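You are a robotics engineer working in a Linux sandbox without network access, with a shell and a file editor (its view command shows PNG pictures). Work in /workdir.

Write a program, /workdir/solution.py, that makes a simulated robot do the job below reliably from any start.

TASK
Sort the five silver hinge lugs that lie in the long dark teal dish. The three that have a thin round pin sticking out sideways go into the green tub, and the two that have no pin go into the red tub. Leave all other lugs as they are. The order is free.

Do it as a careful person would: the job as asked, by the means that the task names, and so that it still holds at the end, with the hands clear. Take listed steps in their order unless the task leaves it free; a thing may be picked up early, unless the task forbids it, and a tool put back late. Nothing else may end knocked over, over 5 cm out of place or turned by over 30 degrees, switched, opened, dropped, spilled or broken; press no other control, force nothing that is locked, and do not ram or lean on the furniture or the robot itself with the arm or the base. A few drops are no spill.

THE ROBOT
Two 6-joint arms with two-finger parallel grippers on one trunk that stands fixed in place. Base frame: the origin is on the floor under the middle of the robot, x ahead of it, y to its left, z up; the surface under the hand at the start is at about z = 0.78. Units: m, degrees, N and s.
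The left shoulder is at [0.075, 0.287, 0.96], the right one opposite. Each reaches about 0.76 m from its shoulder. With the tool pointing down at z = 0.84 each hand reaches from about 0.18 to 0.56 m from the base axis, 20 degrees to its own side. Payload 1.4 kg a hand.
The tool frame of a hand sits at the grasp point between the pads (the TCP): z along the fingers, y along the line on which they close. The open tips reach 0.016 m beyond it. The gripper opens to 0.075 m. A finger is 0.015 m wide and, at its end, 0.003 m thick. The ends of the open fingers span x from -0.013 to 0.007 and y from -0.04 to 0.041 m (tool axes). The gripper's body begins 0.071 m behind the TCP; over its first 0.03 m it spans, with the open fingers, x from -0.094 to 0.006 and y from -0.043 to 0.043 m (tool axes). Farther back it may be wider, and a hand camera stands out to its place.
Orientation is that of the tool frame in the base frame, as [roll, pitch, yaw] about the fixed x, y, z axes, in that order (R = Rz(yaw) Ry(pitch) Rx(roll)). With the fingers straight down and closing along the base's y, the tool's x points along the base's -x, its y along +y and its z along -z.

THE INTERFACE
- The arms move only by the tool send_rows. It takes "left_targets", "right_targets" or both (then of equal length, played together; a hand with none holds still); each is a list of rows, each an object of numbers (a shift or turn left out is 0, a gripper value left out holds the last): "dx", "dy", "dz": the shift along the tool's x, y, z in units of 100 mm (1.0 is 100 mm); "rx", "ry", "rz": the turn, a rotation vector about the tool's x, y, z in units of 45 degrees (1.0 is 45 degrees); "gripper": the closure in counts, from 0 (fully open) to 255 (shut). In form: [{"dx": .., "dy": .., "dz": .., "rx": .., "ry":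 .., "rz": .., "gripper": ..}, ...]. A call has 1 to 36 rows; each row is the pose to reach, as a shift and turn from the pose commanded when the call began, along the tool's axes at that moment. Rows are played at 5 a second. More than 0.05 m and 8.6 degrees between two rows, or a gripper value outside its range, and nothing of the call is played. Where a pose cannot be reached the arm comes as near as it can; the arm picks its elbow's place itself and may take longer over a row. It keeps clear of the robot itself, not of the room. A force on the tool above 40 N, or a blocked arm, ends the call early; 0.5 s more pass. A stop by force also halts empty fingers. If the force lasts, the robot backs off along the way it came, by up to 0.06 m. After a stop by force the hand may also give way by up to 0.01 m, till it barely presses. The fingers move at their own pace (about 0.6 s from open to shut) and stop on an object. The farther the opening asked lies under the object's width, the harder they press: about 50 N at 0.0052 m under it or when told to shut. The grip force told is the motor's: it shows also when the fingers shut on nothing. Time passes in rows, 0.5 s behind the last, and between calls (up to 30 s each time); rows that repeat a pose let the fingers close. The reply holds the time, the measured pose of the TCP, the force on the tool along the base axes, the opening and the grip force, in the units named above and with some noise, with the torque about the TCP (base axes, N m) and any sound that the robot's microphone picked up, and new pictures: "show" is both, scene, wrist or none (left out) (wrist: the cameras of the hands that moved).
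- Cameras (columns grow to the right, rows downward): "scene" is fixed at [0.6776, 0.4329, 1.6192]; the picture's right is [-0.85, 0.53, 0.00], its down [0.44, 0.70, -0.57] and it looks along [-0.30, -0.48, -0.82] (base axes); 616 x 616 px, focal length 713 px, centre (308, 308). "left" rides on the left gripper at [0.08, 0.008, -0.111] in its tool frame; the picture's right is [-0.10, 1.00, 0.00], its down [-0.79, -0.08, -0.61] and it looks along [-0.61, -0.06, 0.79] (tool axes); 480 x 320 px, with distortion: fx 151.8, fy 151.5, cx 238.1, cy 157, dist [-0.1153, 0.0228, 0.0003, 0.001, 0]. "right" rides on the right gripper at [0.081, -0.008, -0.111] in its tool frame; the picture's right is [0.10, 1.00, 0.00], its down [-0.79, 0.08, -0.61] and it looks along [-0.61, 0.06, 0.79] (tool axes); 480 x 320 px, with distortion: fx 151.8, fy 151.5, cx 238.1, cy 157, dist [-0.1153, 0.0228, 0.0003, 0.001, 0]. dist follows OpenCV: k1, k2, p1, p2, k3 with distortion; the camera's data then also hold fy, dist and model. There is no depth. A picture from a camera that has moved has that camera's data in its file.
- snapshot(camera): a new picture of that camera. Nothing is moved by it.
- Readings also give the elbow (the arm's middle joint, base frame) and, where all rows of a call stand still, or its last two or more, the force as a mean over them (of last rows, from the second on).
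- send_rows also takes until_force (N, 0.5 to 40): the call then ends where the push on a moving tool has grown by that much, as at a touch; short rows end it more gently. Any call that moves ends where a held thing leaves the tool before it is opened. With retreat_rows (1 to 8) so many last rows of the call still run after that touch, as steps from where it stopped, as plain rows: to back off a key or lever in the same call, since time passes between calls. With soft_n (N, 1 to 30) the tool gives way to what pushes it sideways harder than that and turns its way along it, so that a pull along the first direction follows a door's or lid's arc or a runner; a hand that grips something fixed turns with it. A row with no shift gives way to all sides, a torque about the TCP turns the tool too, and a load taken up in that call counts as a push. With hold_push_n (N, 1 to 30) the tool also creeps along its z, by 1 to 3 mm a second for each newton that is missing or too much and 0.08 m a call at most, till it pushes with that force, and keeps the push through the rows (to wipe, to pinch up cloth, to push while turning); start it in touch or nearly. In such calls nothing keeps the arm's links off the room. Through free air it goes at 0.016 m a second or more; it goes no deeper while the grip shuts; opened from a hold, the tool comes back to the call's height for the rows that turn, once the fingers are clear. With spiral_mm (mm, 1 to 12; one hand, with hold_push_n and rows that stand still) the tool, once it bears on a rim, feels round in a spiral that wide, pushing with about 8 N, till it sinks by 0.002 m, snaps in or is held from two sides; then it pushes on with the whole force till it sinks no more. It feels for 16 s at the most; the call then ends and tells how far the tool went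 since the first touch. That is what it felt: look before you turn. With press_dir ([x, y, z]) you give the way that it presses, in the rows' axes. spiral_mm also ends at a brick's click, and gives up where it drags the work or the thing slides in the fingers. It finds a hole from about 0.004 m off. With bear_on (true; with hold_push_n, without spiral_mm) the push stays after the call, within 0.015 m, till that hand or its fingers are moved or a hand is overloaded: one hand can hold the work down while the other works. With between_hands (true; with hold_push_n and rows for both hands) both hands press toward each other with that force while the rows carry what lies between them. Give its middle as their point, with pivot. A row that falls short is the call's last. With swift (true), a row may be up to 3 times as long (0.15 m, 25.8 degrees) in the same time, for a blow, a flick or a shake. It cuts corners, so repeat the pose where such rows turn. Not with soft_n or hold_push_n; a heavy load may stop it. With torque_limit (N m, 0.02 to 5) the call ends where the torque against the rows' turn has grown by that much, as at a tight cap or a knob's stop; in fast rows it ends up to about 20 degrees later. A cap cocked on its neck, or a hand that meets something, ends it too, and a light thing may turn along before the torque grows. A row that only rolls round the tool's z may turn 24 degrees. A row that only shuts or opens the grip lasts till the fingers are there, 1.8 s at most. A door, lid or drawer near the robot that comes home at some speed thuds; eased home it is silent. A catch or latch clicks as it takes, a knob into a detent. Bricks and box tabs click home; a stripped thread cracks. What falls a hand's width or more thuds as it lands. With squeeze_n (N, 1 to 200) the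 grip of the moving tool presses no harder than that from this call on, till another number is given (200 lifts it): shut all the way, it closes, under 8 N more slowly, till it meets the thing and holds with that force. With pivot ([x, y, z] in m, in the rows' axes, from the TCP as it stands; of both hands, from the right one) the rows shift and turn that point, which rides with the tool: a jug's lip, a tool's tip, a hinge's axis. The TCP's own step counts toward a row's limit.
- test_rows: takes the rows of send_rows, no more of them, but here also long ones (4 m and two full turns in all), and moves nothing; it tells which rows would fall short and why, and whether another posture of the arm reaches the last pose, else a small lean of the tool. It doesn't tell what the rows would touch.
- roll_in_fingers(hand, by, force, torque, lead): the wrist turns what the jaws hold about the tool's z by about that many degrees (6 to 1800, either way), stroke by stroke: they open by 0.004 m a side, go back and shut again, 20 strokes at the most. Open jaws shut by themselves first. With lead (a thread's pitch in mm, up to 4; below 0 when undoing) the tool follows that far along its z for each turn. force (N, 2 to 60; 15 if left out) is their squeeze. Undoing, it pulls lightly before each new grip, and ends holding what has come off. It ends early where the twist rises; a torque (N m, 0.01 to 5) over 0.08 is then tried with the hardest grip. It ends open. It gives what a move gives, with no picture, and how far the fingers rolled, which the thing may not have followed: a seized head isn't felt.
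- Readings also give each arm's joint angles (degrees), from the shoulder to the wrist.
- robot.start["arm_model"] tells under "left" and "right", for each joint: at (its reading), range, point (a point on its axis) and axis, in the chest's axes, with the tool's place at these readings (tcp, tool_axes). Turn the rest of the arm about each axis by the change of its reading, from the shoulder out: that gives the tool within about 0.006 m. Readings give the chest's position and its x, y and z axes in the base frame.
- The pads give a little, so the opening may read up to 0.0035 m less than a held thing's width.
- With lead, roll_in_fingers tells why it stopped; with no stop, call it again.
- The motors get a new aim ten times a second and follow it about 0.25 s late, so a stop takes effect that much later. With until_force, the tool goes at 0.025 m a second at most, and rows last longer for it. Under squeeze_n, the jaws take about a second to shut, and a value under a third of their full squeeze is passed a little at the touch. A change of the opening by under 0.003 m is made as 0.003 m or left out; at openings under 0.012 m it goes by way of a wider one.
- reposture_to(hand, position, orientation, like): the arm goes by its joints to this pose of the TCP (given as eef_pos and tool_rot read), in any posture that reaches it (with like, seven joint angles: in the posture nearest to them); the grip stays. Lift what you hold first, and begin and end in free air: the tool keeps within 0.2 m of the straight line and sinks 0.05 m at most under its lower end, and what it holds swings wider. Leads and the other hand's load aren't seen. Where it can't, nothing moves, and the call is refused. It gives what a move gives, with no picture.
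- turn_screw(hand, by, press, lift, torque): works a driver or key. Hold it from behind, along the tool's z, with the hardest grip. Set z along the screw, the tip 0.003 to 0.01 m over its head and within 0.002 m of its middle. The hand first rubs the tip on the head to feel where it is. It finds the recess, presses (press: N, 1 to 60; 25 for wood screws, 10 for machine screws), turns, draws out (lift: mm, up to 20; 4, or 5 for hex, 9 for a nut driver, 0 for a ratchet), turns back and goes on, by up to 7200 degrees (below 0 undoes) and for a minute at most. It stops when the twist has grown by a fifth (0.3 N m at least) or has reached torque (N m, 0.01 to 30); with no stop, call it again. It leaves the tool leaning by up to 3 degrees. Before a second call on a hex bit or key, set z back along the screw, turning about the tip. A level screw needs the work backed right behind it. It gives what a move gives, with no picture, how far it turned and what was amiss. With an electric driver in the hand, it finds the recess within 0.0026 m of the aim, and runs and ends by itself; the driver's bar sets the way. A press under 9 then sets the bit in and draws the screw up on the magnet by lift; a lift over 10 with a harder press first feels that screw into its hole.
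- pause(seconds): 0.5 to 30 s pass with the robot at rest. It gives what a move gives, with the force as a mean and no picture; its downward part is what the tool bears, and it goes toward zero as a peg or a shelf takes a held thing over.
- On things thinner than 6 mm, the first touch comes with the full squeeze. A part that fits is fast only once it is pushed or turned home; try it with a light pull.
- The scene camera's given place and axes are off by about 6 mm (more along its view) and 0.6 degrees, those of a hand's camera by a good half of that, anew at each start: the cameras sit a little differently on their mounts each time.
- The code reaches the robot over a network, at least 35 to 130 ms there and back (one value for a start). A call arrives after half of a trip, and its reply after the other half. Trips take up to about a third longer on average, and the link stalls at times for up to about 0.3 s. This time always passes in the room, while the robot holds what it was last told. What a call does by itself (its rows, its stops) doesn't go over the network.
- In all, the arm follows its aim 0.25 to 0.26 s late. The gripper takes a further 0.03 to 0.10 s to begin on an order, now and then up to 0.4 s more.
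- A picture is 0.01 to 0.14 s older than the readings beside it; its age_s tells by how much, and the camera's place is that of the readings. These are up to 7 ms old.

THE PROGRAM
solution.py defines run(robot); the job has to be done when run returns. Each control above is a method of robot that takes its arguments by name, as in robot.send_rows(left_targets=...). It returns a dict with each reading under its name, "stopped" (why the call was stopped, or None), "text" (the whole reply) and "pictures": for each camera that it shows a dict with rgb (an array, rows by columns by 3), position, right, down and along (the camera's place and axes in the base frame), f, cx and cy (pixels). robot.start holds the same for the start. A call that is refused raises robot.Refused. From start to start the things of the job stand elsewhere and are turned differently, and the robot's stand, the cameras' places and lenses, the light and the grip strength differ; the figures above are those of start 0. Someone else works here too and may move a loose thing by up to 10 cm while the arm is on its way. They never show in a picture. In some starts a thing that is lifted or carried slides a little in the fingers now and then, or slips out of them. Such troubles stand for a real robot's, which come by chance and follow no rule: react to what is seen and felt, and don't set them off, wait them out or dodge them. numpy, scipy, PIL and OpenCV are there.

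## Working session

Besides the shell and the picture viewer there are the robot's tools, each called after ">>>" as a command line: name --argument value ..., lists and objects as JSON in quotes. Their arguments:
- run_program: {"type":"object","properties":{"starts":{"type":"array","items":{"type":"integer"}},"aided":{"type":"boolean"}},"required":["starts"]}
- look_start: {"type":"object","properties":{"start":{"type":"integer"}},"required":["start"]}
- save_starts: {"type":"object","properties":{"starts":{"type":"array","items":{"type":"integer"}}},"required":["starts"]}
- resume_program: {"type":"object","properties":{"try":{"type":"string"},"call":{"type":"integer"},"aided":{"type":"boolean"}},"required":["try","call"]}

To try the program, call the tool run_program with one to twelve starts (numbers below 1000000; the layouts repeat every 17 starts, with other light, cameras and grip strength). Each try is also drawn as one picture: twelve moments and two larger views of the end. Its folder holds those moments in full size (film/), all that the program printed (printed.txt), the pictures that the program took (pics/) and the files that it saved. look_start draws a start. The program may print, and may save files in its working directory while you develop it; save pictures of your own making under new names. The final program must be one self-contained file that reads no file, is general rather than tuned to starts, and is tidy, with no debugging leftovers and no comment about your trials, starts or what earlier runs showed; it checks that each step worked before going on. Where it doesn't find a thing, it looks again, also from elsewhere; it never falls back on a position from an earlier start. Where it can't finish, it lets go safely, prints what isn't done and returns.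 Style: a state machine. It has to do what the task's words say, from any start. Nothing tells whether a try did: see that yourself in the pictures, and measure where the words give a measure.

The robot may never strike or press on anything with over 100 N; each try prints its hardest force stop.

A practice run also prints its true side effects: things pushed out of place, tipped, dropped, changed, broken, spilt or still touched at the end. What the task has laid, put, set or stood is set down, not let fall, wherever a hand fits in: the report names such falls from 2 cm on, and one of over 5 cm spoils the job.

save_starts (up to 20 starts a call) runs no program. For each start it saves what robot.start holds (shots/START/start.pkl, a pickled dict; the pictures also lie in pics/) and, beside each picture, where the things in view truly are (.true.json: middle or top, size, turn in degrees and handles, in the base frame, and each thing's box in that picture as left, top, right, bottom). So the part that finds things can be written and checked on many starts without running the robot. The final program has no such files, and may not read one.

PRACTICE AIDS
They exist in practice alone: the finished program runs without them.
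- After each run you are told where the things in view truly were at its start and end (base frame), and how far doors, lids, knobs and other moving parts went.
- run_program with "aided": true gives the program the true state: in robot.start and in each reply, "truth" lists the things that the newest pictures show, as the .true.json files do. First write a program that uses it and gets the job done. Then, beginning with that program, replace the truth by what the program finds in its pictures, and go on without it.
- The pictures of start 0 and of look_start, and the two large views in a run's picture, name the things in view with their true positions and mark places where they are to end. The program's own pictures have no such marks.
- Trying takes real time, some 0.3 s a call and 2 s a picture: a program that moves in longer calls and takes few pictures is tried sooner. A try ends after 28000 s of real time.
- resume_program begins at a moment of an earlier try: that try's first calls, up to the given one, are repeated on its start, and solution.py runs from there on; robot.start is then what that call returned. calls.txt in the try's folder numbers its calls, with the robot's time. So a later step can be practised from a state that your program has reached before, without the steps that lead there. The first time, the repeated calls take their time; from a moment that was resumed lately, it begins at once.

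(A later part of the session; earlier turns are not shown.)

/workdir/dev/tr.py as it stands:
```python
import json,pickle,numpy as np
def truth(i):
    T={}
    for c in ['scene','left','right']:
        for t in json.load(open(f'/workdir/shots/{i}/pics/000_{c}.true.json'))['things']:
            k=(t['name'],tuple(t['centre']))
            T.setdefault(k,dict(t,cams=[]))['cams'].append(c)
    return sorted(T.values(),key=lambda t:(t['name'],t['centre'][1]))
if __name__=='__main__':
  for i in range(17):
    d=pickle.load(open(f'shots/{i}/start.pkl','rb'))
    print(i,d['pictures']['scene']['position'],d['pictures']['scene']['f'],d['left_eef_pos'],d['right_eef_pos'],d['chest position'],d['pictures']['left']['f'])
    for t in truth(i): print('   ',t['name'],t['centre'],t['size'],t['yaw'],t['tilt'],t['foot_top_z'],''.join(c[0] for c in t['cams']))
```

```bash
cd /workdir; cat > dev/tr2.py <<'E'
import sys; sys.path.insert(0,'dev')
from tr import *
for i in range(17):
    d=pickle.load(open(f'shots/{i}/start.pkl','rb'))
    print(i,d['pictures']['scene']['position'],d['pictures']['scene']['f'],d['left_eef_pos'],d['left_tool_rot'],d['right_eef_pos'],d['right_tool_rot'])
    T=truth(i); dish=[t for t in T if 'dish' in t['name']][0]
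    s=''
    for t in T:
        if 'lug' in t['name']:
            if abs(t['centre'][1]-dish['centre'][1])<.15: s+=f" {t['name'][0]}{t['centre'][1]-dish['centre'][1]:.3f}/{t.get('yaw')}"
        else: s+=f" |{t['name'][:5]} {t['centre']} {t.get('yaw')}"
    print('    ',s)
E
python3 dev/tr2.py
python3 -c "
import pickle,cv2,numpy as np,json
out=[]
for i in [0,2,7,10,13,3]:
    im=pickle.load(open(f'shots/{i}/start.pkl','rb'))['pictures']['scene']['rgb']
    t=[t for t in json.load(open(f'shots/{i}/pics/000_scene.true.json'))['things'] if 'dish' in t['name']][0]
    b=t['box'];cx=(b[0]+b[2])//2;cy=(b[1]+b[3])//2
    out.append(cv2.resize(im[cy-50:cy+50,cx-60:cx+60],None,fx=5,fy=5,interpolation=cv2.INTER_CUBIC))
cv2.imwrite('dev/z.png',np.vstack([np.hstack(out[:3]),np.hstack(out[3:])])[...,::-1])
d=pickle.load(open('shots/0/start.pkl','rb'))['pictures']
cv2.imwrite('dev/z2.png',cv2.resize(np.hstack([d['left']['rgb'],d['right']['rgb']]),None,fx=2,fy=2,interpolation=cv2.INTER_CUBIC)[...,::-1])
"
```

```text
0 [0.6776 0.4329 1.6192] 712.6 [0.2572, 0.0876, 1.0265] [-179.6, -0.2, 179.8] [0.2559, -0.0923, 1.0264] [179.6, -0.1, -179.8]
      |dark  [0.39, 0.0, 0.802] -90.0 |good  [0.563, 0.168, 0.807] 178.0 h-0.084/-90.0 h0.000/-90.0 h0.084/-90.0 p-0.042/-90.0 p0.042/-90.0 |scrap [0.581, -0.136, 0.807] -103.0
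1 [0.919  0.4381 1.6157] 846.2 [0.2629, 0.4602, 1.0239] [179.2, -0.2, -179.9] [0.3033, -0.1462, 1.0266] [179.6, 1.2, -179.8]
      |dark  [0.39, 0.0, 0.802] -90.0 |good  [0.538, 0.099, 0.807] -173.0 h-0.084/-90.0 h0.000/-90.0 h0.084/-90.0 p-0.042/-90.0 p0.042/-90.0 |scrap [0.563, -0.151, 0.807] -96.0
2 [0.9178 0.3166 1.5249] 781.0 [0.2965, 0.1565, 1.0259] [179.7, 0.2, 179.9] [0.2583, -0.0907, 1.0261] [-179.8, 0.3, -179.8]
      |dark  [0.44, 0.0, 0.802] -90.0 |good  [0.6, 0.132, 0.807] -178.0 h-0.084/-90.0 h0.000/-90.0 h0.084/-90.0 p-0.042/-90.0 p0.042/-90.0 |scrap [0.614, -0.058, 0.807] -78.0
3 [ 0.6003 -0.5688  1.5362] 687.9 [0.3002, 0.1467, 1.0269] [-179.2, 0.6, 179.8] [0.2565, -0.0941, 1.0264] [179.9, 0.4, -179.8]
      |dark  [0.39, 0.0, 0.802] -90.0 |good  [0.544, 0.143, 0.807] -69.0 h-0.084/-90.0 h0.000/-90.0 h0.084/-90.0 p-0.042/-90.0 p0.042/-90.0 |scrap [0.565, -0.168, 0.807] -93.0
4 [0.6823 0.7054 1.3832] 792.4 [0.2929, 0.1593, 1.0272] [-179.3, 0.4, 179.8] [0.2553, -0.0903, 1.0265] [-179.8, -0.7, -179.7]
      |dark  [0.39, 0.05, 0.802] -90.0 |good  [0.55, 0.197, 0.807] 23.0 h-0.084/-90.0 h0.000/-90.0 h0.084/-90.0 p-0.042/-90.0 p0.042/-90.0 |scrap [0.574, -0.033, 0.807] -95.0
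5 [0.6026 0.7581 1.4207] 807.2 [0.2865, 0.1697, 1.0264] [-179.7, -0.2, 179.8] [0.2545, -0.0963, 1.0266] [179.5, 0.0, -179.9]
      |dark  [0.44, 0.05, 0.802] -90.0 |good  [0.598, 0.245, 0.807] -169.0 h-0.084/-90.0 h0.000/-90.0 h0.084/-90.0 p-0.042/-90.0 p0.042/-90.0 |scrap [0.61, -0.1, 0.807] 16.0
6 [ 0.4967 -0.6193  1.4779] 739.9 [0.2493, 0.1152, 1.026] [179.8, 0.3, -180.0] [0.2589, -0.0892, 1.0265] [-179.9, 0.3, -179.9]
      |count [0.648, -0.116, 0.826] None |dark  [0.34, 0.0, 0.802] -90.0 |good  [0.502, 0.123, 0.807] 9.0 h-0.084/-90.0 h0.000/-90.0 h0.084/-90.0 p-0.042/-90.0 p0.042/-90.0 |reset [0.648, -0.148, 0.826] None |scrap [0.512, -0.139, 0.807] -9.0
7 [0.9204 0.132  1.5119] 834.4 [0.2714, 0.1964, 1.0254] [179.7, 0.3, 179.9] [0.2596, -0.0878, 1.0264] [180.0, 0.4, 180.0]
      |dark  [0.34, 0.05, 0.802] -90.0 |good  [0.498, 0.187, 0.807] 28.0 h-0.084/-90.0 h0.000/-90.0 h0.084/-90.0 p-0.042/-90.0 p0.042/-90.0 |scrap [0.51, -0.049, 0.807] 93.0
8 [1.1262 0.3146 1.4278] 551.3 [0.2611, 0.4627, 1.0249] [179.2, 0.0, -179.9] [0.2576, -0.0911, 1.0262] [-179.5, 0.1, -179.9]
      |dark  [0.39, 0.0, 0.802] -90.0 |good  [0.552, 0.147, 0.807] -94.0 h-0.084/-90.0 h0.000/-90.0 h0.084/-90.0 p-0.042/-90.0 p0.042/-90.0 |scrap [0.547, -0.162, 0.807] 97.0
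9 [ 0.902  -0.2082  1.5398] 682.9 [0.2799, 0.1841, 1.0258] [179.7, 0.2, 179.8] [0.2625, -0.0697, 1.0252] [179.5, -0.1, -179.8]
      |dark  [0.44, 0.05, 0.802] -90.0 |good  [0.597, 0.162, 0.807] -110.0 h-0.084/-90.0 h0.000/-90.0 h0.084/-90.0 p-0.042/-90.0 p0.042/-90.0 |scrap [0.598, -0.039, 0.807] 3.0
10 [0.8091 0.0231 1.6243] 724.6 [0.2982, 0.1475, 1.0262] [-179.7, -0.1, 179.9] [0.3963, -0.2995, 0.8845] [-179.6, -0.2, -179.4]
      |count [0.648, -0.066, 0.826] None |dark  [0.34, 0.05, 0.802] -90.0 |good  [0.504, 0.219, 0.807] 66.0 h-0.084/-90.0 h0.000/-90.0 h0.084/-90.0 p-0.042/-90.0 p0.042/-90.0 |reset [0.648, -0.098, 0.826] None |scrap [0.504, -0.105, 0.807] -75.0 |tub t [0.66, -0.08, 0.801] -90.0
11 [1.0331 0.1435 1.3916] 817.9 [0.2948, 0.1584, 1.0261] [179.7, 0.2, -180.0] [0.246, -0.1161, 1.0265] [179.5, -0.1, -179.9]
      |dark  [0.39, 0.0, 0.802] -90.0 |good  [0.535, 0.086, 0.807] -175.0 h-0.084/-90.0 h0.000/-90.0 h0.084/-90.0 p-0.042/-90.0 p0.042/-90.0 |scrap [0.555, -0.119, 0.807] -76.0
12 [0.91   0.0335 1.5583] 753.4 [0.2931, 0.1583, 1.0265] [-179.7, 0.0, 179.9] [0.2558, -0.0988, 1.0262] [-179.9, 0.4, -179.8]
      |dark  [0.39, 0.05, 0.802] -90.0 |good  [0.541, 0.122, 0.807] -178.0 h-0.084/-90.0 h0.000/-90.0 h0.084/-90.0 p-0.042/-90.0 p0.042/-90.0 |scrap [0.541, -0.097, 0.807] 72.0
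13 [0.8192 0.4932 1.6736] 846.2 [0.2782, 0.4393, 1.0225] [179.4, -0.1, -179.9] [0.2882, -0.1669, 1.0266] [179.5, 0.1, -179.9]
      |dark  [0.44, -0.05, 0.802] -90.0 |good  [0.588, 0.055, 0.807] 112.0 h-0.084/-90.0 h0.000/-90.0 h0.084/-90.0 p-0.042/-90.0 p0.042/-90.0 |scrap [0.585, -0.197, 0.807] -172.0
14 [0.6352 0.6307 1.655 ] 846.2 [0.2617, 0.4611, 1.0245] [179.5, 0.2, -179.9] [0.2525, -0.1024, 1.0267] [179.5, 0.1, 179.8]
      |dark  [0.39, 0.0, 0.802] -90.0 |good  [0.549, 0.118, 0.807] 108.0 h-0.084/-90.0 h0.000/-90.0 h0.084/-90.0 p-0.042/-90.0 p0.042/-90.0 |scrap [0.546, -0.136, 0.807] -4.0
15 [1.0234 0.2246 1.4598] 748.8 [0.2987, 0.1487, 1.0263] [-179.7, -0.2, -179.9] [0.2979, -0.1547, 1.03] [180.0, 0.5, -179.9]
      |dark  [0.39, 0.0, 0.802] -90.0 |good  [0.549, 0.174, 0.807] -110.0 h-0.084/-90.0 h0.000/-90.0 h0.084/-90.0 p-0.042/-90.0 p0.042/-90.0 |scrap [0.551, -0.13, 0.807] -106.0
16 [ 1.0068 -0.02    1.4574] 807.5 [0.2501, 0.1108, 1.0265] [-179.9, 0.4, 179.8] [0.2582, -0.0849, 1.0264] [179.6, -0.1, -179.9]
      |dark  [0.39, 0.0, 0.802] -90.0 |good  [0.556, 0.126, 0.807] 70.0 h-0.084/-90.0 h0.000/-90.0 h0.084/-90.0 p-0.042/-90.0 p0.042/-90.0 |scrap [0.516, -0.162, 0.807] 93.0
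```

View /workdir/dev/z.png

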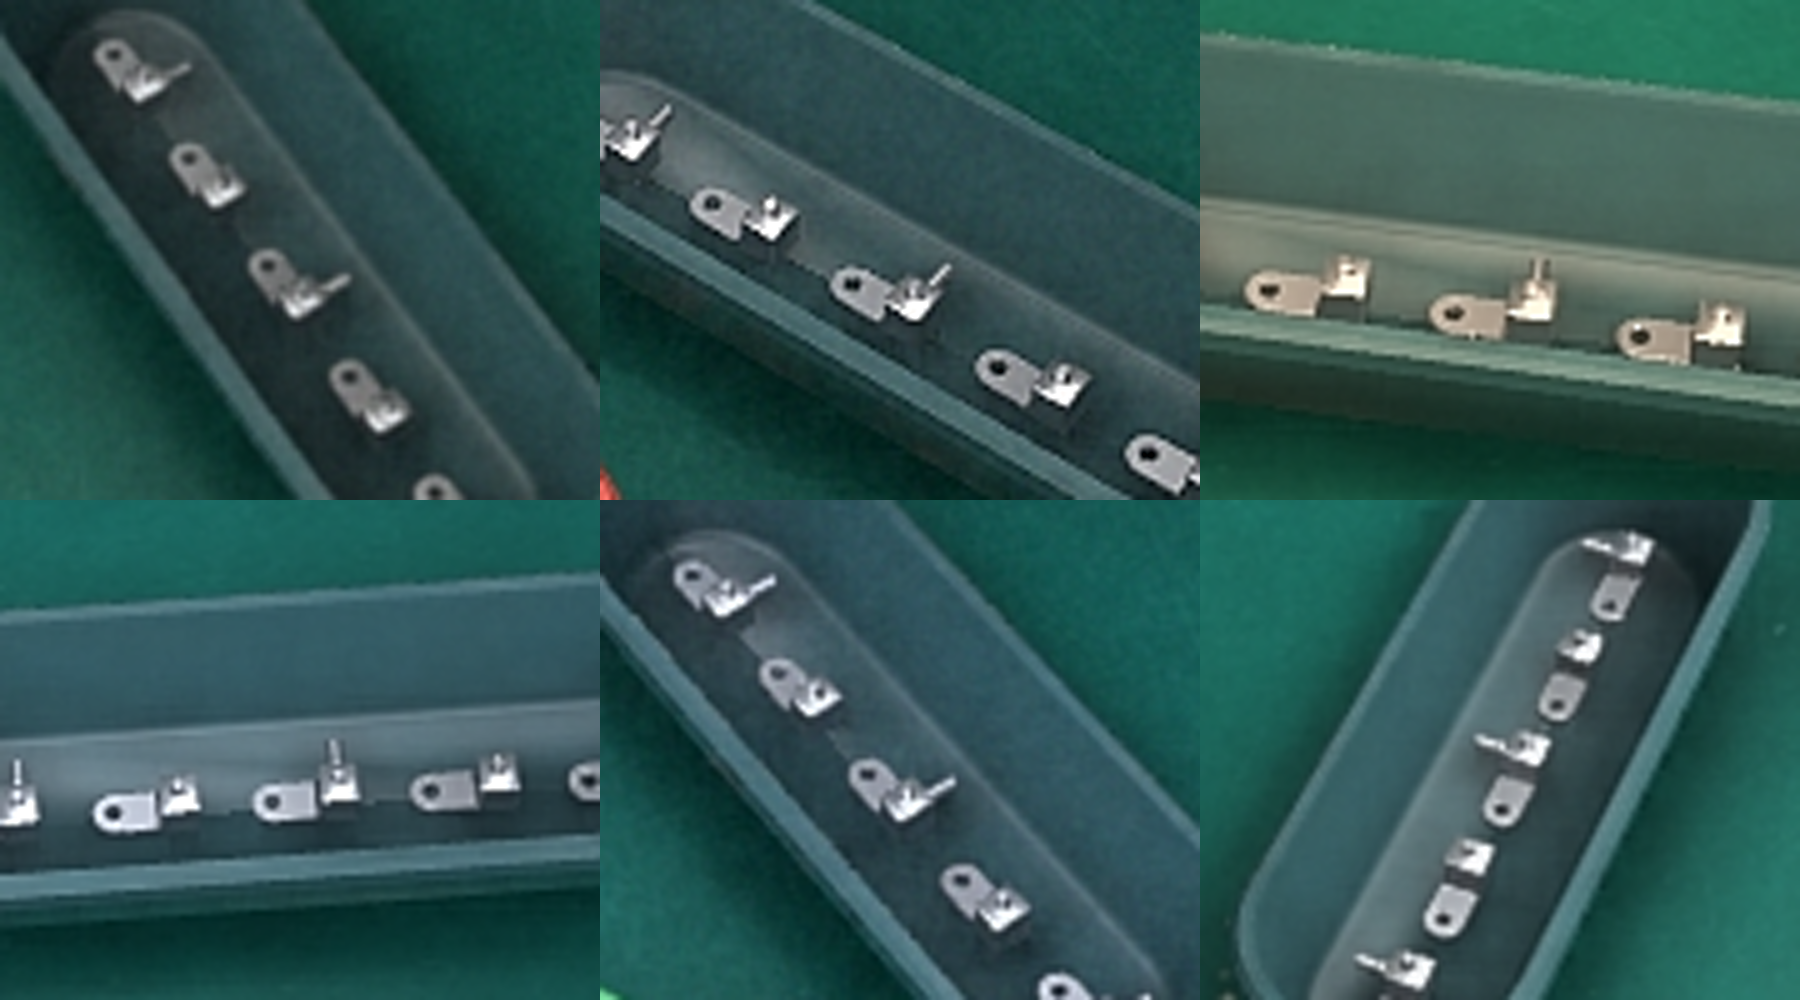

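View /workdir/dev/z2.png

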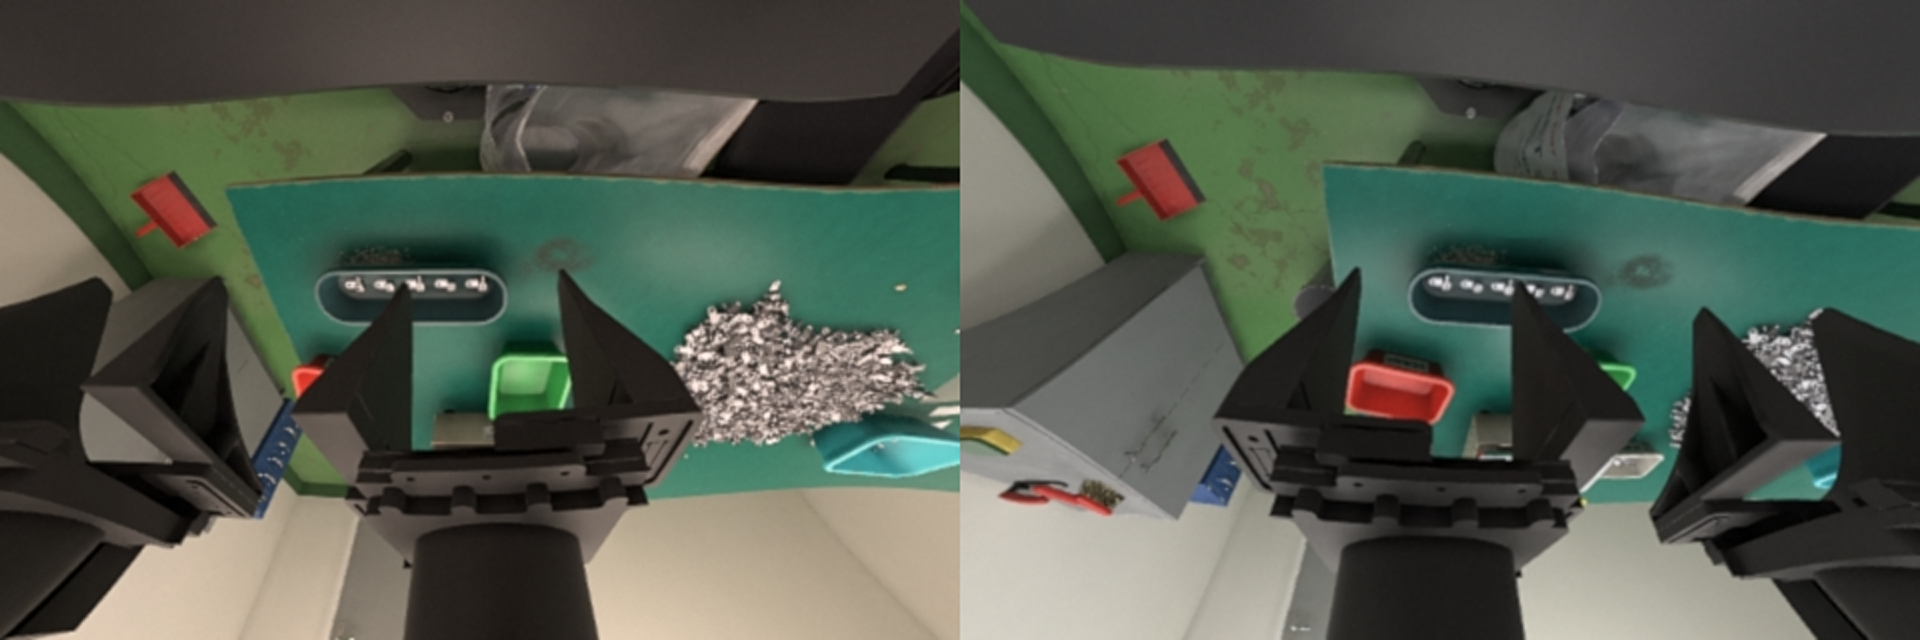

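```bash
cd /workdir; cat > dev/base.py <<'E'
import numpy as np, cv2, pickle, time
from scipy.spatial.transform import Rotation as Rot

def rot(axis, deg):
    return Rot.from_euler(axis, deg, degrees=True).as_matrix()
DOWN = np.diag([-1., 1., -1.])

class Kin:
    def __init__(s, model, chest):
        keep = [i for i, a in enumerate(model['axis']) if np.linalg.norm(a) > .5]
        s.keep = keep
        s.at = np.radians(np.array(model['at'])[keep])
        s.rng = np.radians(np.array(model['range'])[keep])
        s.pt = np.array(model['point'])[keep] + chest
        s.ax = np.array(model['axis'])[keep]; s.ax /= np.linalg.norm(s.ax, axis=1)[:, None]
        s.tcp = np.array(model['tcp']) + chest
        s.R0 = Rot.from_matrix(np.array(model['tool_axes']).T).as_matrix()
    def fk(s, q):
        R = np.eye(3); t = np.zeros(3); A = []; P = []
        for a, p, d in zip(s.ax, s.pt, q - s.at):
            A.append(R @ a); P.append(R @ p + t)
            Q = cv2.Rodrigues(a * d)[0]
            t = t + R @ (p - Q @ p); R = R @ Q
        return R @ s.tcp + t, R @ s.R0, np.array(A), np.array(P)
    def ik(s, p, R, q=None):
        q = s.at.copy() if q is None else q.copy()
        for _ in range(60):
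            x, Q, A, P = s.fk(q)
            e = np.r_[p - x, .2 * cv2.Rodrigues(R @ Q.T)[0].ravel()]
            if np.linalg.norm(e) < 2e-4: return q
            J = np.vstack([np.cross(A, x - P).T, .2 * A.T])
            d = np.linalg.solve(J.T @ J + 1e-4 * np.eye(6), J.T @ e)
            q = np.clip(q + d * min(1, .4 / np.abs(d).max()), s.rng[:, 0], s.rng[:, 1])
        return None

class Bot:
    def __init__(s, robot):
        s.r = robot; s.last = robot.start; s.log = [('start', {}, robot.start, None)]
        s.cmd = {h: s.pose(h) for h in ('left', 'right')}
    def pose(s, h):
        return np.array(s.last[h + '_eef_pos']), rot('xyz', s.last[h + '_tool_rot'])
    def call(s, name, tag='', **kw):
        r = getattr(s.r, name)(**kw)
        if 'left_eef_pos' in r: s.last = r
        s.log.append((tag or name, kw, r, {h: (s.cmd[h][0].copy(), s.cmd[h][1].copy()) for h in s.cmd}))
        return r
    def goto(s, h, p, R, grip=None, step=.03, hold=0, tag='', **kw):
        p0, R0 = s.cmd[h]
        d = R0.T @ (np.array(p) - p0); w = Rot.from_matrix(R0.T @ R).as_rotvec(degrees=True)
        n = int(max(1, np.ceil(np.linalg.norm(d) / step), np.ceil(np.linalg.norm(w) / 7)))
        rows = []
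        for k in list(range(1, n + 1)) + [n] * hold:
            row = dict(zip(('dx', 'dy', 'dz', 'rx', 'ry', 'rz'), map(float, np.r_[d * 10, w / 45] * k / n)))
            if grip is not None: row['gripper'] = float(np.clip(255 * (1 - grip / .075), 0, 255))
            rows.append(row)
        s.cmd[h] = (np.array(p, float), R)
        r = s.call('send_rows', tag, **{h + '_targets': rows}, **kw)
        x, Q = s.pose(h)
        print(tag, h, 't', r['time'], 'cmd', np.round(p, 4), 'err mm', np.round((x - p) * 1e3, 1), 'deg', np.round(Rot.from_matrix(Q @ R.T).as_rotvec(degrees=True), 1), 'F', r[h + '_wrist_force'], 'w', r[h + '_width'], r[h+'_finger_force'], r['stopped'])
        return r
    def save(s):
        pickle.dump(s.log, open('log.pkl', 'wb'))
E
cat > dev/reach.py <<'E'
import sys; sys.path.insert(0,'dev')
from base import *
d=pickle.load(open('shots/0/start.pkl','rb'))
K=Kin(d['arm_model']['left'],np.array(d['chest position']))
for p in [(.34,.14),(.39,.009),(.39,-.075),(.44,-.075),(.44,-.125),(.55,.12),(.6,.13),(.58,.055)]:
    for z in (.805,.87):
        s=''
        for t in (0,10,20,25,30,35):
            q=K.ik(np.r_[p,z],rot('y',-t)@DOWN)
            s+=f' | {t}: '+('-' if q is None else str(np.round(np.degrees(q)[[1,2,3,4]]).astype(int)))
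        print(p,z,s)
E
python3 dev/reach.py
cat dev/base.py > solution.py; cat >> solution.py <<'E'

def run(robot):
    b = Bot(robot)
    print([m for m in dir(robot) if not m.startswith('_')])
    T = robot.start['truth']
    print(str(T)[:600])
    dx, dy = .39, 0.
    b.goto('right', [.28, -.3, 1.0], DOWN)
    for t in (0, 15):
        R = rot('y', -t) @ DOWN
        b.goto('left', [dx, dy + .009, .90], R, grip=.075, show='wrist', tag='hi')
        b.goto('left', [dx, dy + .009, .86], R, grip=.03, show='wrist', tag='mid')
        b.goto('left', [dx, dy + .009, .835], R, show='both', tag='lo')
        for k in range(3): b.goto('left', [dx + .002 * (k + 1), dy + .009, .835], R)
        for k in range(3): b.goto('left', [dx + .006, dy + .009 + .002 * (k + 1), .835], R)
        b.goto('left', [dx, dy + .093, .845], R, show='wrist', tag='lo2')
        b.goto('left', [dx, dy + .093, .9], R)
    R = rot('y', -25) @ DOWN
    b.goto('left', [dx + .09, dy + .009, .87], R, grip=0, show='both', tag='over')
    b.goto('left', [dx, dy - .075, .87], R, grip=.03, show='wrist', tag='far')
    r = b.goto('left', [dx, dy - .075, .84], R, show='both', tag='far')
    print(r['text'])
    b.goto('left', [.3, .1, .95], DOWN)
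    b.save()
E
```

```text
(0.34, 0.14) 0.805  | 0: [ 30 108  42  90] | 10: [ 23 118  30  95] | 20: [ 17 128  18 100] | 25: [ 14 133  12 103] | 30: [ 12 137   5 106] | 35: [ 11 142  -2 110]
(0.34, 0.14) 0.87  | 0: [ 24 101  55  90] | 10: [ 16 111  44  95] | 20: [  9 121  33 100] | 25: [  5 125  28 103] | 30: [  2 130  22 106] | 35: [  0 135  16 110]
(0.39, 0.009) 0.805  | 0: [53 67 60 90] | 10: [45 81 46 96] | 20: [ 39  93  34 103] | 25: [ 36  98  27 107] | 30: [ 34 103  21 111] | 35: [ 33 107  14 115]
(0.39, 0.009) 0.87  | 0: [50 58 72 90] | 10: [41 73 58 96] | 20: [ 34  86  46 103] | 25: [ 31  91  40 107] | 30: [ 28  97  34 111] | 35: [ 26 102  27 115]
(0.39, -0.075) 0.805  | 0: [80 15 85 90] | 10: [61 51 61 97] | 20: [ 53  67  47 105] | 25: [ 50  74  40 109] | 30: [ 47  79  34 113] | 35: [ 45  85  28 118]
(0.39, -0.075) 0.87  | 0: - | 10: [60 38 75 97] | 20: [ 49  58  59 105] | 25: [ 46  66  52 109] | 30: [ 43  72  46 113] | 35: [ 40  78  40 118]
(0.44, -0.075) 0.805  | 0: - | 10: - | 20: [ 63  49  54 104] | 25: [ 58  58  46 108] | 30: [ 54  66  38 112] | 35: [ 52  73  31 116]
(0.44, -0.075) 0.87  | 0: - | 10: - | 20: [ 62  34  69 104] | 25: [ 56  48  59 108] | 30: [ 51  58  50 112] | 35: [ 47  66  42 116]
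(0.44, -0.125) 0.805  | 0: - | 10: - | 20: - | 25: [ 79  18  67 109] | 30: [ 68  40  52 113] | 35: [ 63  51  43 117]
(0.44, -0.125) 0.87  | 0: - | 10: - | 20: - | 25: - | 30: - | 35: [ 61  40  56 117]
(0.55, 0.12) 0.805  | 0: - | 10: [72 30 68 93] | 20: [56 62 43 97] | 25: [51 72 34 99] | 30: [ 47  80  24 101] | 35: [ 44  88  15 103]
(0.55, 0.12) 0.87  | 0: - | 10: - | 20: [53 52 56 97] | 25: [47 64 45 99] | 30: [ 42  74  36 101] | 35: [ 39  82  27 103]
(0.6, 0.13) 0.805  | 0: - | 10: - | 20: [75 25 61 96] | 25: [64 48 45 98] | 30: [58 61 33 99] | 35: [ 54  71  22 101]
(0.6, 0.13) 0.87  | 0: - | 10: - | 20: - | 25: [64 34 59 98] | 30: [55 52 45 99] | 35: [ 49  64  34 101]
(0.58, 0.055) 0.805  | 0: - | 10: - | 20: - | 25: [ 69  37  51 101] | 30: [ 62  53  38 103] | 35: [ 57  64  27 106]
(0.58, 0.055) 0.87  | 0: - | 10: - | 20: - | 25: - | 30: [ 60  42  51 103] | 35: [ 53  56  39 106]
```

>>> run_program --starts '[0]' --aided true

```text
start 0: the program ran to its end; ended at 29 s after 27 calls; force stops 0; side effects: none; picture: runs/002_start0/film.png
truly, at the start (base frame, m): hinge lug middle [0.385, 0.084, 0.792], turned -90.0 degrees; good tub middle [0.563, 0.168, 0.807], turned 178.0 degrees; hinge lug middle [0.385, 0.0, 0.792], turned -90.0 degrees; hinge lug middle [0.385, -0.084, 0.792], turned -90.0 degrees; pinless hinge lug middle [0.39, 0.042, 0.792], turned -90.0 degrees; scrap tub middle [0.581, -0.136, 0.807], turned -103.0 degrees; pinless hinge lug middle [0.39, -0.042, 0.792], turned -90.0 degrees; dark teal weighing dish middle [0.39, 0.0, 0.802], turned -90.0 degrees
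truly, at the end (base frame, m): hinge lug middle [0.385, 0.084, 0.792], turned -90.0 degrees; good tub middle [0.563, 0.168, 0.807], turned 178.0 degrees; hinge lug middle [0.385, 0.0, 0.792], turned -90.0 degrees; hinge lug middle [0.385, -0.084, 0.792], turned -90.0 degrees; pinless hinge lug middle [0.39, 0.042, 0.792], turned -90.0 degrees; scrap tub middle [0.581, -0.136, 0.807], turned -103.0 degrees; pinless hinge lug middle [0.39, -0.042, 0.792], turned -90.0 degrees; dark teal weighing dish middle [0.39, 0.0, 0.802], turned -90.0 degrees; hinge lug middle [0.482, 0.435, 0.796], turned 138.0 degrees; hinge lug middle [0.482, 0.437, 0.806], turned -125.0 degrees; hinge lug middle [0.447, 0.453, 0.781], turned -154.0 degrees; hinge lug middle [0.462, 0.463, 0.814], turned 107.0 degrees; hinge lug middle [0.469, 0.451, 0.793], turned -81.0 degrees; hinge lug middle [0.496, 0.443, 0.795], turned 113.0 degrees; hinge lug middle [0.522, 0.435, 0.786], turned -73.0 degrees; hinge lug middle [0.531, 0.439, 0.783], turned 46.0 degrees
truly, parts that move: count key slides from 0 (shut) to 5 (open) mm: -0 at the start, -0 to -0 on the way, -0 at the end; reset key slides from 0 (shut) to 5 (open) mm: -0 at the start, -0 to -0 on the way, -0 at the end
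 ] err mm [-1.2  1.6 -6. ] deg [ 0.4  1.2 -0.4] F [-1.4, 2.4, -1.3] w 0.0751 0.1 None
mid left t 15.1 cmd [0.39  0.009 0.86 ] err mm [ 1.9 -1.7  7.2] deg [-0.8 -0.7 -0.1] F [-0.5, 0.3, 1.2] w 0.03 0.0 None
lo left t 15.8 cmd [0.39  0.009 0.835] err mm [ 1.5 -0.6  4.9] deg [-0.6 -0.4 -0.1] F [2.3, -1.1, 2.2] w 0.03 0.0 None
 left t 16.6 cmd [0.392 0.009 0.835] err mm [-0.5  0.1  3.4] deg [-0.4 -0.2 -0. ] F [-3.2, 2.3, 0.7] w 0.03 0.1 None
 left t 17.3 cmd [0.394 0.009 0.835] err mm [-0.8 -0.4  2.1] deg [-0.4 -0.2  0.1] F [-5.2, 5.4, 0.2] w 0.03 0.0 None
 left t 18.1 cmd [0.396 0.009 0.835] err mm [-1.2 -0.8  2.9] deg [-0.5 -0.3  0.2] F [-3.7, 3.2, -0.2] w 0.03 0.1 None
 left t 18.8 cmd [0.396 0.011 0.835] err mm [-0.4 -1.9  3.2] deg [-0.5 -0.3  0.2] F [-2.8, 1.7, 0.6] w 0.03 0.0 None
 left t 19.6 cmd [0.396 0.013 0.835] err mm [-0.1 -2.4  2.5] deg [-0.4 -0.3  0.2] F [2.2, -3.1, 1.0] w 0.03 0.1 None
 left t 20.4 cmd [0.396 0.015 0.835] err mm [ 0.1 -1.8  1.2] deg [-0.2 -0.1  0.2] F [2.1, -2.2, 0.5] w 0.03 0.1 None
lo2 left t 21.5 cmd [0.39  0.093 0.845] err mm [-0.6 -1.  -2. ] deg [0.3 0.3 0.4] F [4.3, -3.8, -0.1] w 0.03 0.1 None
 left t 22.4 cmd [0.39  0.093 0.9  ] err mm [-3.2  2.  -4.2] deg [0.5 0.4 0.3] F [-0.6, 0.0, -2.7] w 0.03 0.0 None
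over left t 24.0 cmd [0.48  0.009 0.87 ] err mm [0.6 0.1 4.1] deg [-0.5  0.  -0.2] F [-8.4, 8.7, -1.6] w 0.0 37.5 None
far left t 25.6 cmd [ 0.39  -0.075  0.87 ] err mm [-1.8  0.6 -6.7] deg [ 0.2  0.5 -0.4] F [0.7, 0.7, -2.2] w 0.03 0.0 None
far left t 26.5 cmd [ 0.39  -0.075  0.84 ] err mm [-0.1 -2.8  8.9] deg [-0.9 -0.4 -0.3] F [2.9, -1.8, 1.3] w 0.03 0.1 None
time: 26.5
left_eef_pos: [0.3899, -0.0778, 0.8489]
left_tool_rot: [-179.0, 25.4, -179.9]
left_wrist_force: [2.9, -1.8, 1.3]
left_ft_torque: [0.02, 0.09, -0.05]
left_width: 0.03
left_finger_force: 0.1
left_joint angles: [51.5, 46.3, 0.0, 69.8, 46.7, 108.9, 48.5]
left_elbow: [0.191, 0.1351, 1.1421]
right_eef_pos: [0.2789, -0.3014, 1.0005]
right_tool_rot: [-179.7, -0.4, 179.6]
right_wrist_force: [1.7, -0.1, 0.4]
right_ft_torque: [-0.04, 0.05, -0.04]
right_width: 0.0751
right_finger_force: 0.1
right_joint angles: [-0.2, -1.5, 0.0, 101.5, 80.4, 90.3, 0.2]
right_elbow: [0.0729, -0.3, 1.2242]
left joints allow a turn about the tool's z of: [170.0, -70.0]
chest position: [0.0001, -0.0001, 0.96]
chest axes: [[1.0, 0.0, 0.0], [0.0, 1.0, 0.0], [0.0, 0.0, 1.0]]
 left t 28.7 cmd [0.3  0.1  0.95] err mm [ 1.4 -1.7 -1. ] deg [ 0.3 -0.1  0. ] F [4.9, -4.7, 0.7] w 0.03 0.0 None
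```

```bash
cd /workdir; ls runs/002_start0 runs/002_start0/pics; head -c 3500 runs/002_start0/printed.txt; cat > dev/show.py <<'E'
import sys,pickle,cv2,numpy as np
L=pickle.load(open(sys.argv[1]+'/log.pkl','rb'))
out=[]
for i,(tag,kw,r,c) in enumerate(L):
    for n,p in r.get('pictures',{}).items():
        if n!='scene' and i:
            im=cv2.resize(p['rgb'][60:230,120:360],None,fx=2.5,fy=2.5,interpolation=cv2.INTER_CUBIC)
            cv2.putText(im,f'{i} {tag} {n}',(5,20),0,.7,(255,255,0),2); out.append(im)
while len(out)%3: out.append(out[0]*0)
cv2.imwrite('dev/z.png',np.vstack([np.hstack(out[i:i+3]) for i in range(0,len(out),3)])[...,::-1])
E
python3 dev/show.py runs/002_start0
```

```text
runs/002_start0:
calls.txt
film
film.png
log.pkl
pics
printed.txt
solution.py

runs/002_start0/pics:
000_left.json
000_left.png
000_right.json
000_right.png
000_scene.json
000_scene.png
002_left.json
002_left.png
003_left.json
003_left.png
005_left.json
005_left.png
005_scene.json
005_scene.png
012_left.json
012_left.png
015_left.json
015_left.png
016_left.json
016_left.png
017_left.json
017_left.png
017_scene.json
017_scene.png
024_left.json
024_left.png
027_left.json
027_left.png
027_scene.json
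027_scene.png
028_left.json
028_left.png
029_left.json
029_left.png
029_scene.json
029_scene.png
['Refused', 'start']
[{'name': 'hinge lug', 'centre': [0.385, 0.084, 0.792], 'size': [0.028, 0.021, 0.016], 'yaw': -90.0, 'tilt': 0, 'foot_top_z': [0.784, 0.8]}, {'name': 'good tub', 'centre': [0.563, 0.168, 0.807], 'size': [0.164, 0.124, 0.055], 'yaw': 178.0, 'tilt': 0, 'foot_top_z': [0.78, 0.835]}, {'name': 'hinge lug', 'centre': [0.385, 0.0, 0.792], 'size': [0.028, 0.021, 0.016], 'yaw': -90.0, 'tilt': 0, 'foot_top_z': [0.784, 0.8]}, {'name': 'hinge lug', 'centre': [0.385, -0.084, 0.792], 'size': [0.027, 0.021, 0.016], 'yaw': -90.0, 'tilt': 0, 'foot_top_z': [0.784, 0.8]}, {'name': 'pinless hinge lug', 'centre': 
 right t 2.2 cmd [ 0.28 -0.3   1.  ] err mm [-1.1 -1.3  0.7] deg [-0.3  0.5 -0.3] F [2.1, 0.5, 0.6] w 0.0751 0.1 None
hi left t 4.1 cmd [0.39  0.009 0.9  ] err mm [-1.1 -1.4  3.8] deg [-0.5 -0.3 -0.1] F [-11.5, 7.1, -2.8] w 0.0751 0.0 None
mid left t 5.1 cmd [0.39  0.009 0.86 ] err mm [ 0.2 -2.   5.3] deg [-0.5 -0.5 -0. ] F [2.9, -3.4, 2.0] w 0.0296 0.1 None
lo left t 5.8 cmd [0.39  0.009 0.835] err mm [-0.5 -1.9  6.6] deg [-0.6 -0.6 -0. ] F [0.0, -0.1, 1.1] w 0.0296 0.0 None
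 left t 6.6 cmd [0.392 0.009 0.835] err mm [-2.8 -0.9  3.1] deg [-0.3 -0.2 -0. ] F [-7.4, 4.4, 0.2] w 0.0296 0.0 None
 left t 7.3 cmd [0.394 0.009 0.835] err mm [-2.1 -2.   3.7] deg [-0.4 -0.4  0.1] F [-5.8, 3.1, 0.0] w 0.0296 0.0 None
 left t 8.1 cmd [0.396 0.009 0.835] err mm [-2.  -2.2  3.6] deg [-0.4 -0.4  0.1] F [-4.6, 4.0, 0.3] w 0.0296 0.0 None
 left t 8.8 cmd [0.396 0.011 0.835] err mm [-0.6 -3.   3.6] deg [-0.5 -0.4  0.1] F [-4.1, 3.7, 0.6] w 0.0296 0.1 None
 left t 9.6 cmd [0.396 0.013 0.835] err mm [-0.1 -3.7  2.7] deg [-0.4 -0.4  0.1] F [1.2, -1.3, 0.2] w 0.0296 0.2 None
 left t 10.3 cmd [0.396 0.015 0.835] err mm [-1.  -3.1  0.9] deg [-0.2 -0.1  0.1] F [0.9, -1.7, 1.3] w 0.0296 0.1 None
lo2 left t 11.5 cmd [0.39  0.093 0.845] err mm [-0.2 -0.7 -4.2] deg [0.1 0.4 0.2] F [7.1, -3.6, -1.0] w 0.0296 0.0 None
 left t 12.4 cmd [0.39  0.093 0.9  ] err mm [-1.6  0.4 -6.4] deg [0.3 0.7 0.2] F [-1.3, 1.4, -1.4] w 0.0296 0.0 None
hi left t 13.6 cmd [0.39  0.009 0.9  ] err mm [-1.2  1.6 -6. ] deg [ 0.4  1.2 -0.4] F [-1.4, 2.4, -1.3] w 0.0751 0.1 None
mid left t 15.1 cmd [0.39  0.009 0.86 ] err mm [ 1.9 -1.7  7.2] deg [-0.8 -0.7 -0.1] F [-0.5, 0.3, 1.2] w 0.03 0.0 None
lo left t 15.8 cmd [0.39  0.009 0.835] err mm [ 1.5 -0.6  4.9] deg [-0.6 -0.4 -0.1] F [2.3, -1.1, 2.2] w 0.03 0.0 None
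 left t 16.6 cmd [0.392 0.009 0.835] err mm [-0.5  0.1  3.4] deg [-0.4 -0.2 -0. ] F [-3.2, 2.3, 0.7] w 0.03 0.1 None
 left t 17.3 cmd [0.394 0.009 0.835] err mm [-0.8 -0.4  2.1] deg [-0.4 -0.2  0.1] F [-5.2, 5.4, 0.2] w 0.03 0.0 None
 left t 18.1 cmd [0.396 0.009 0.835] err mm [-1.2 -0.8  2.9] deg [-0.5 -0.3  0.2] F [-3.7, 3.2, -0.2] w 0.03 0.1 None
 left t 18.8 cmd [0.396 0.011 0.835] err mm [-0.4 -1.9  3.2] deg [-0.5 -0.3  0.2] F [-2.8, 1.7, 0.6] w 0.03 0.0 None
 left t 19.6 cmd [0.396 0.013 0.835] err mm [-0.1 -2.4  2.5] deg [-0.4 -0.3  0.2] F [2.2, -3.1, 1.0] w 0.03 0.1 None
 left t 20.4 cmd [0.396 0.015 0.835] err mm [ 0.1 -1.8  1.2] deg [-0.2 -0.1  0.2] F [2.1, -2.2, 0.5] w 0.03 0.1 None
lo2 left t 21.5 cmd [0.39  0.093 0.845] err mm [-0.6 -1.  -2. ] deg [0.3 0.3 0.4] F [4.3, -3.8, -0.1] w 0.03 0.1 None
 left t 22.4 cmd [0.39  0.093 0.9  ] err mm [-3.2  2.  -4.2] deg [0.5 0.4 0.3] F [-0.6, 0.0, -2.7] w 0.03 0.0 None
over left t 24.0 cmd [0.48  0.009 0.87 ] err mm [0.6 0.1 4.1] deg [-0.5  0.  -0.2] F [-8.4, 8.7, -1.6] w 0.0 37.5 None
far left t 25.6 cmd [ 0.39  -0.075 
```

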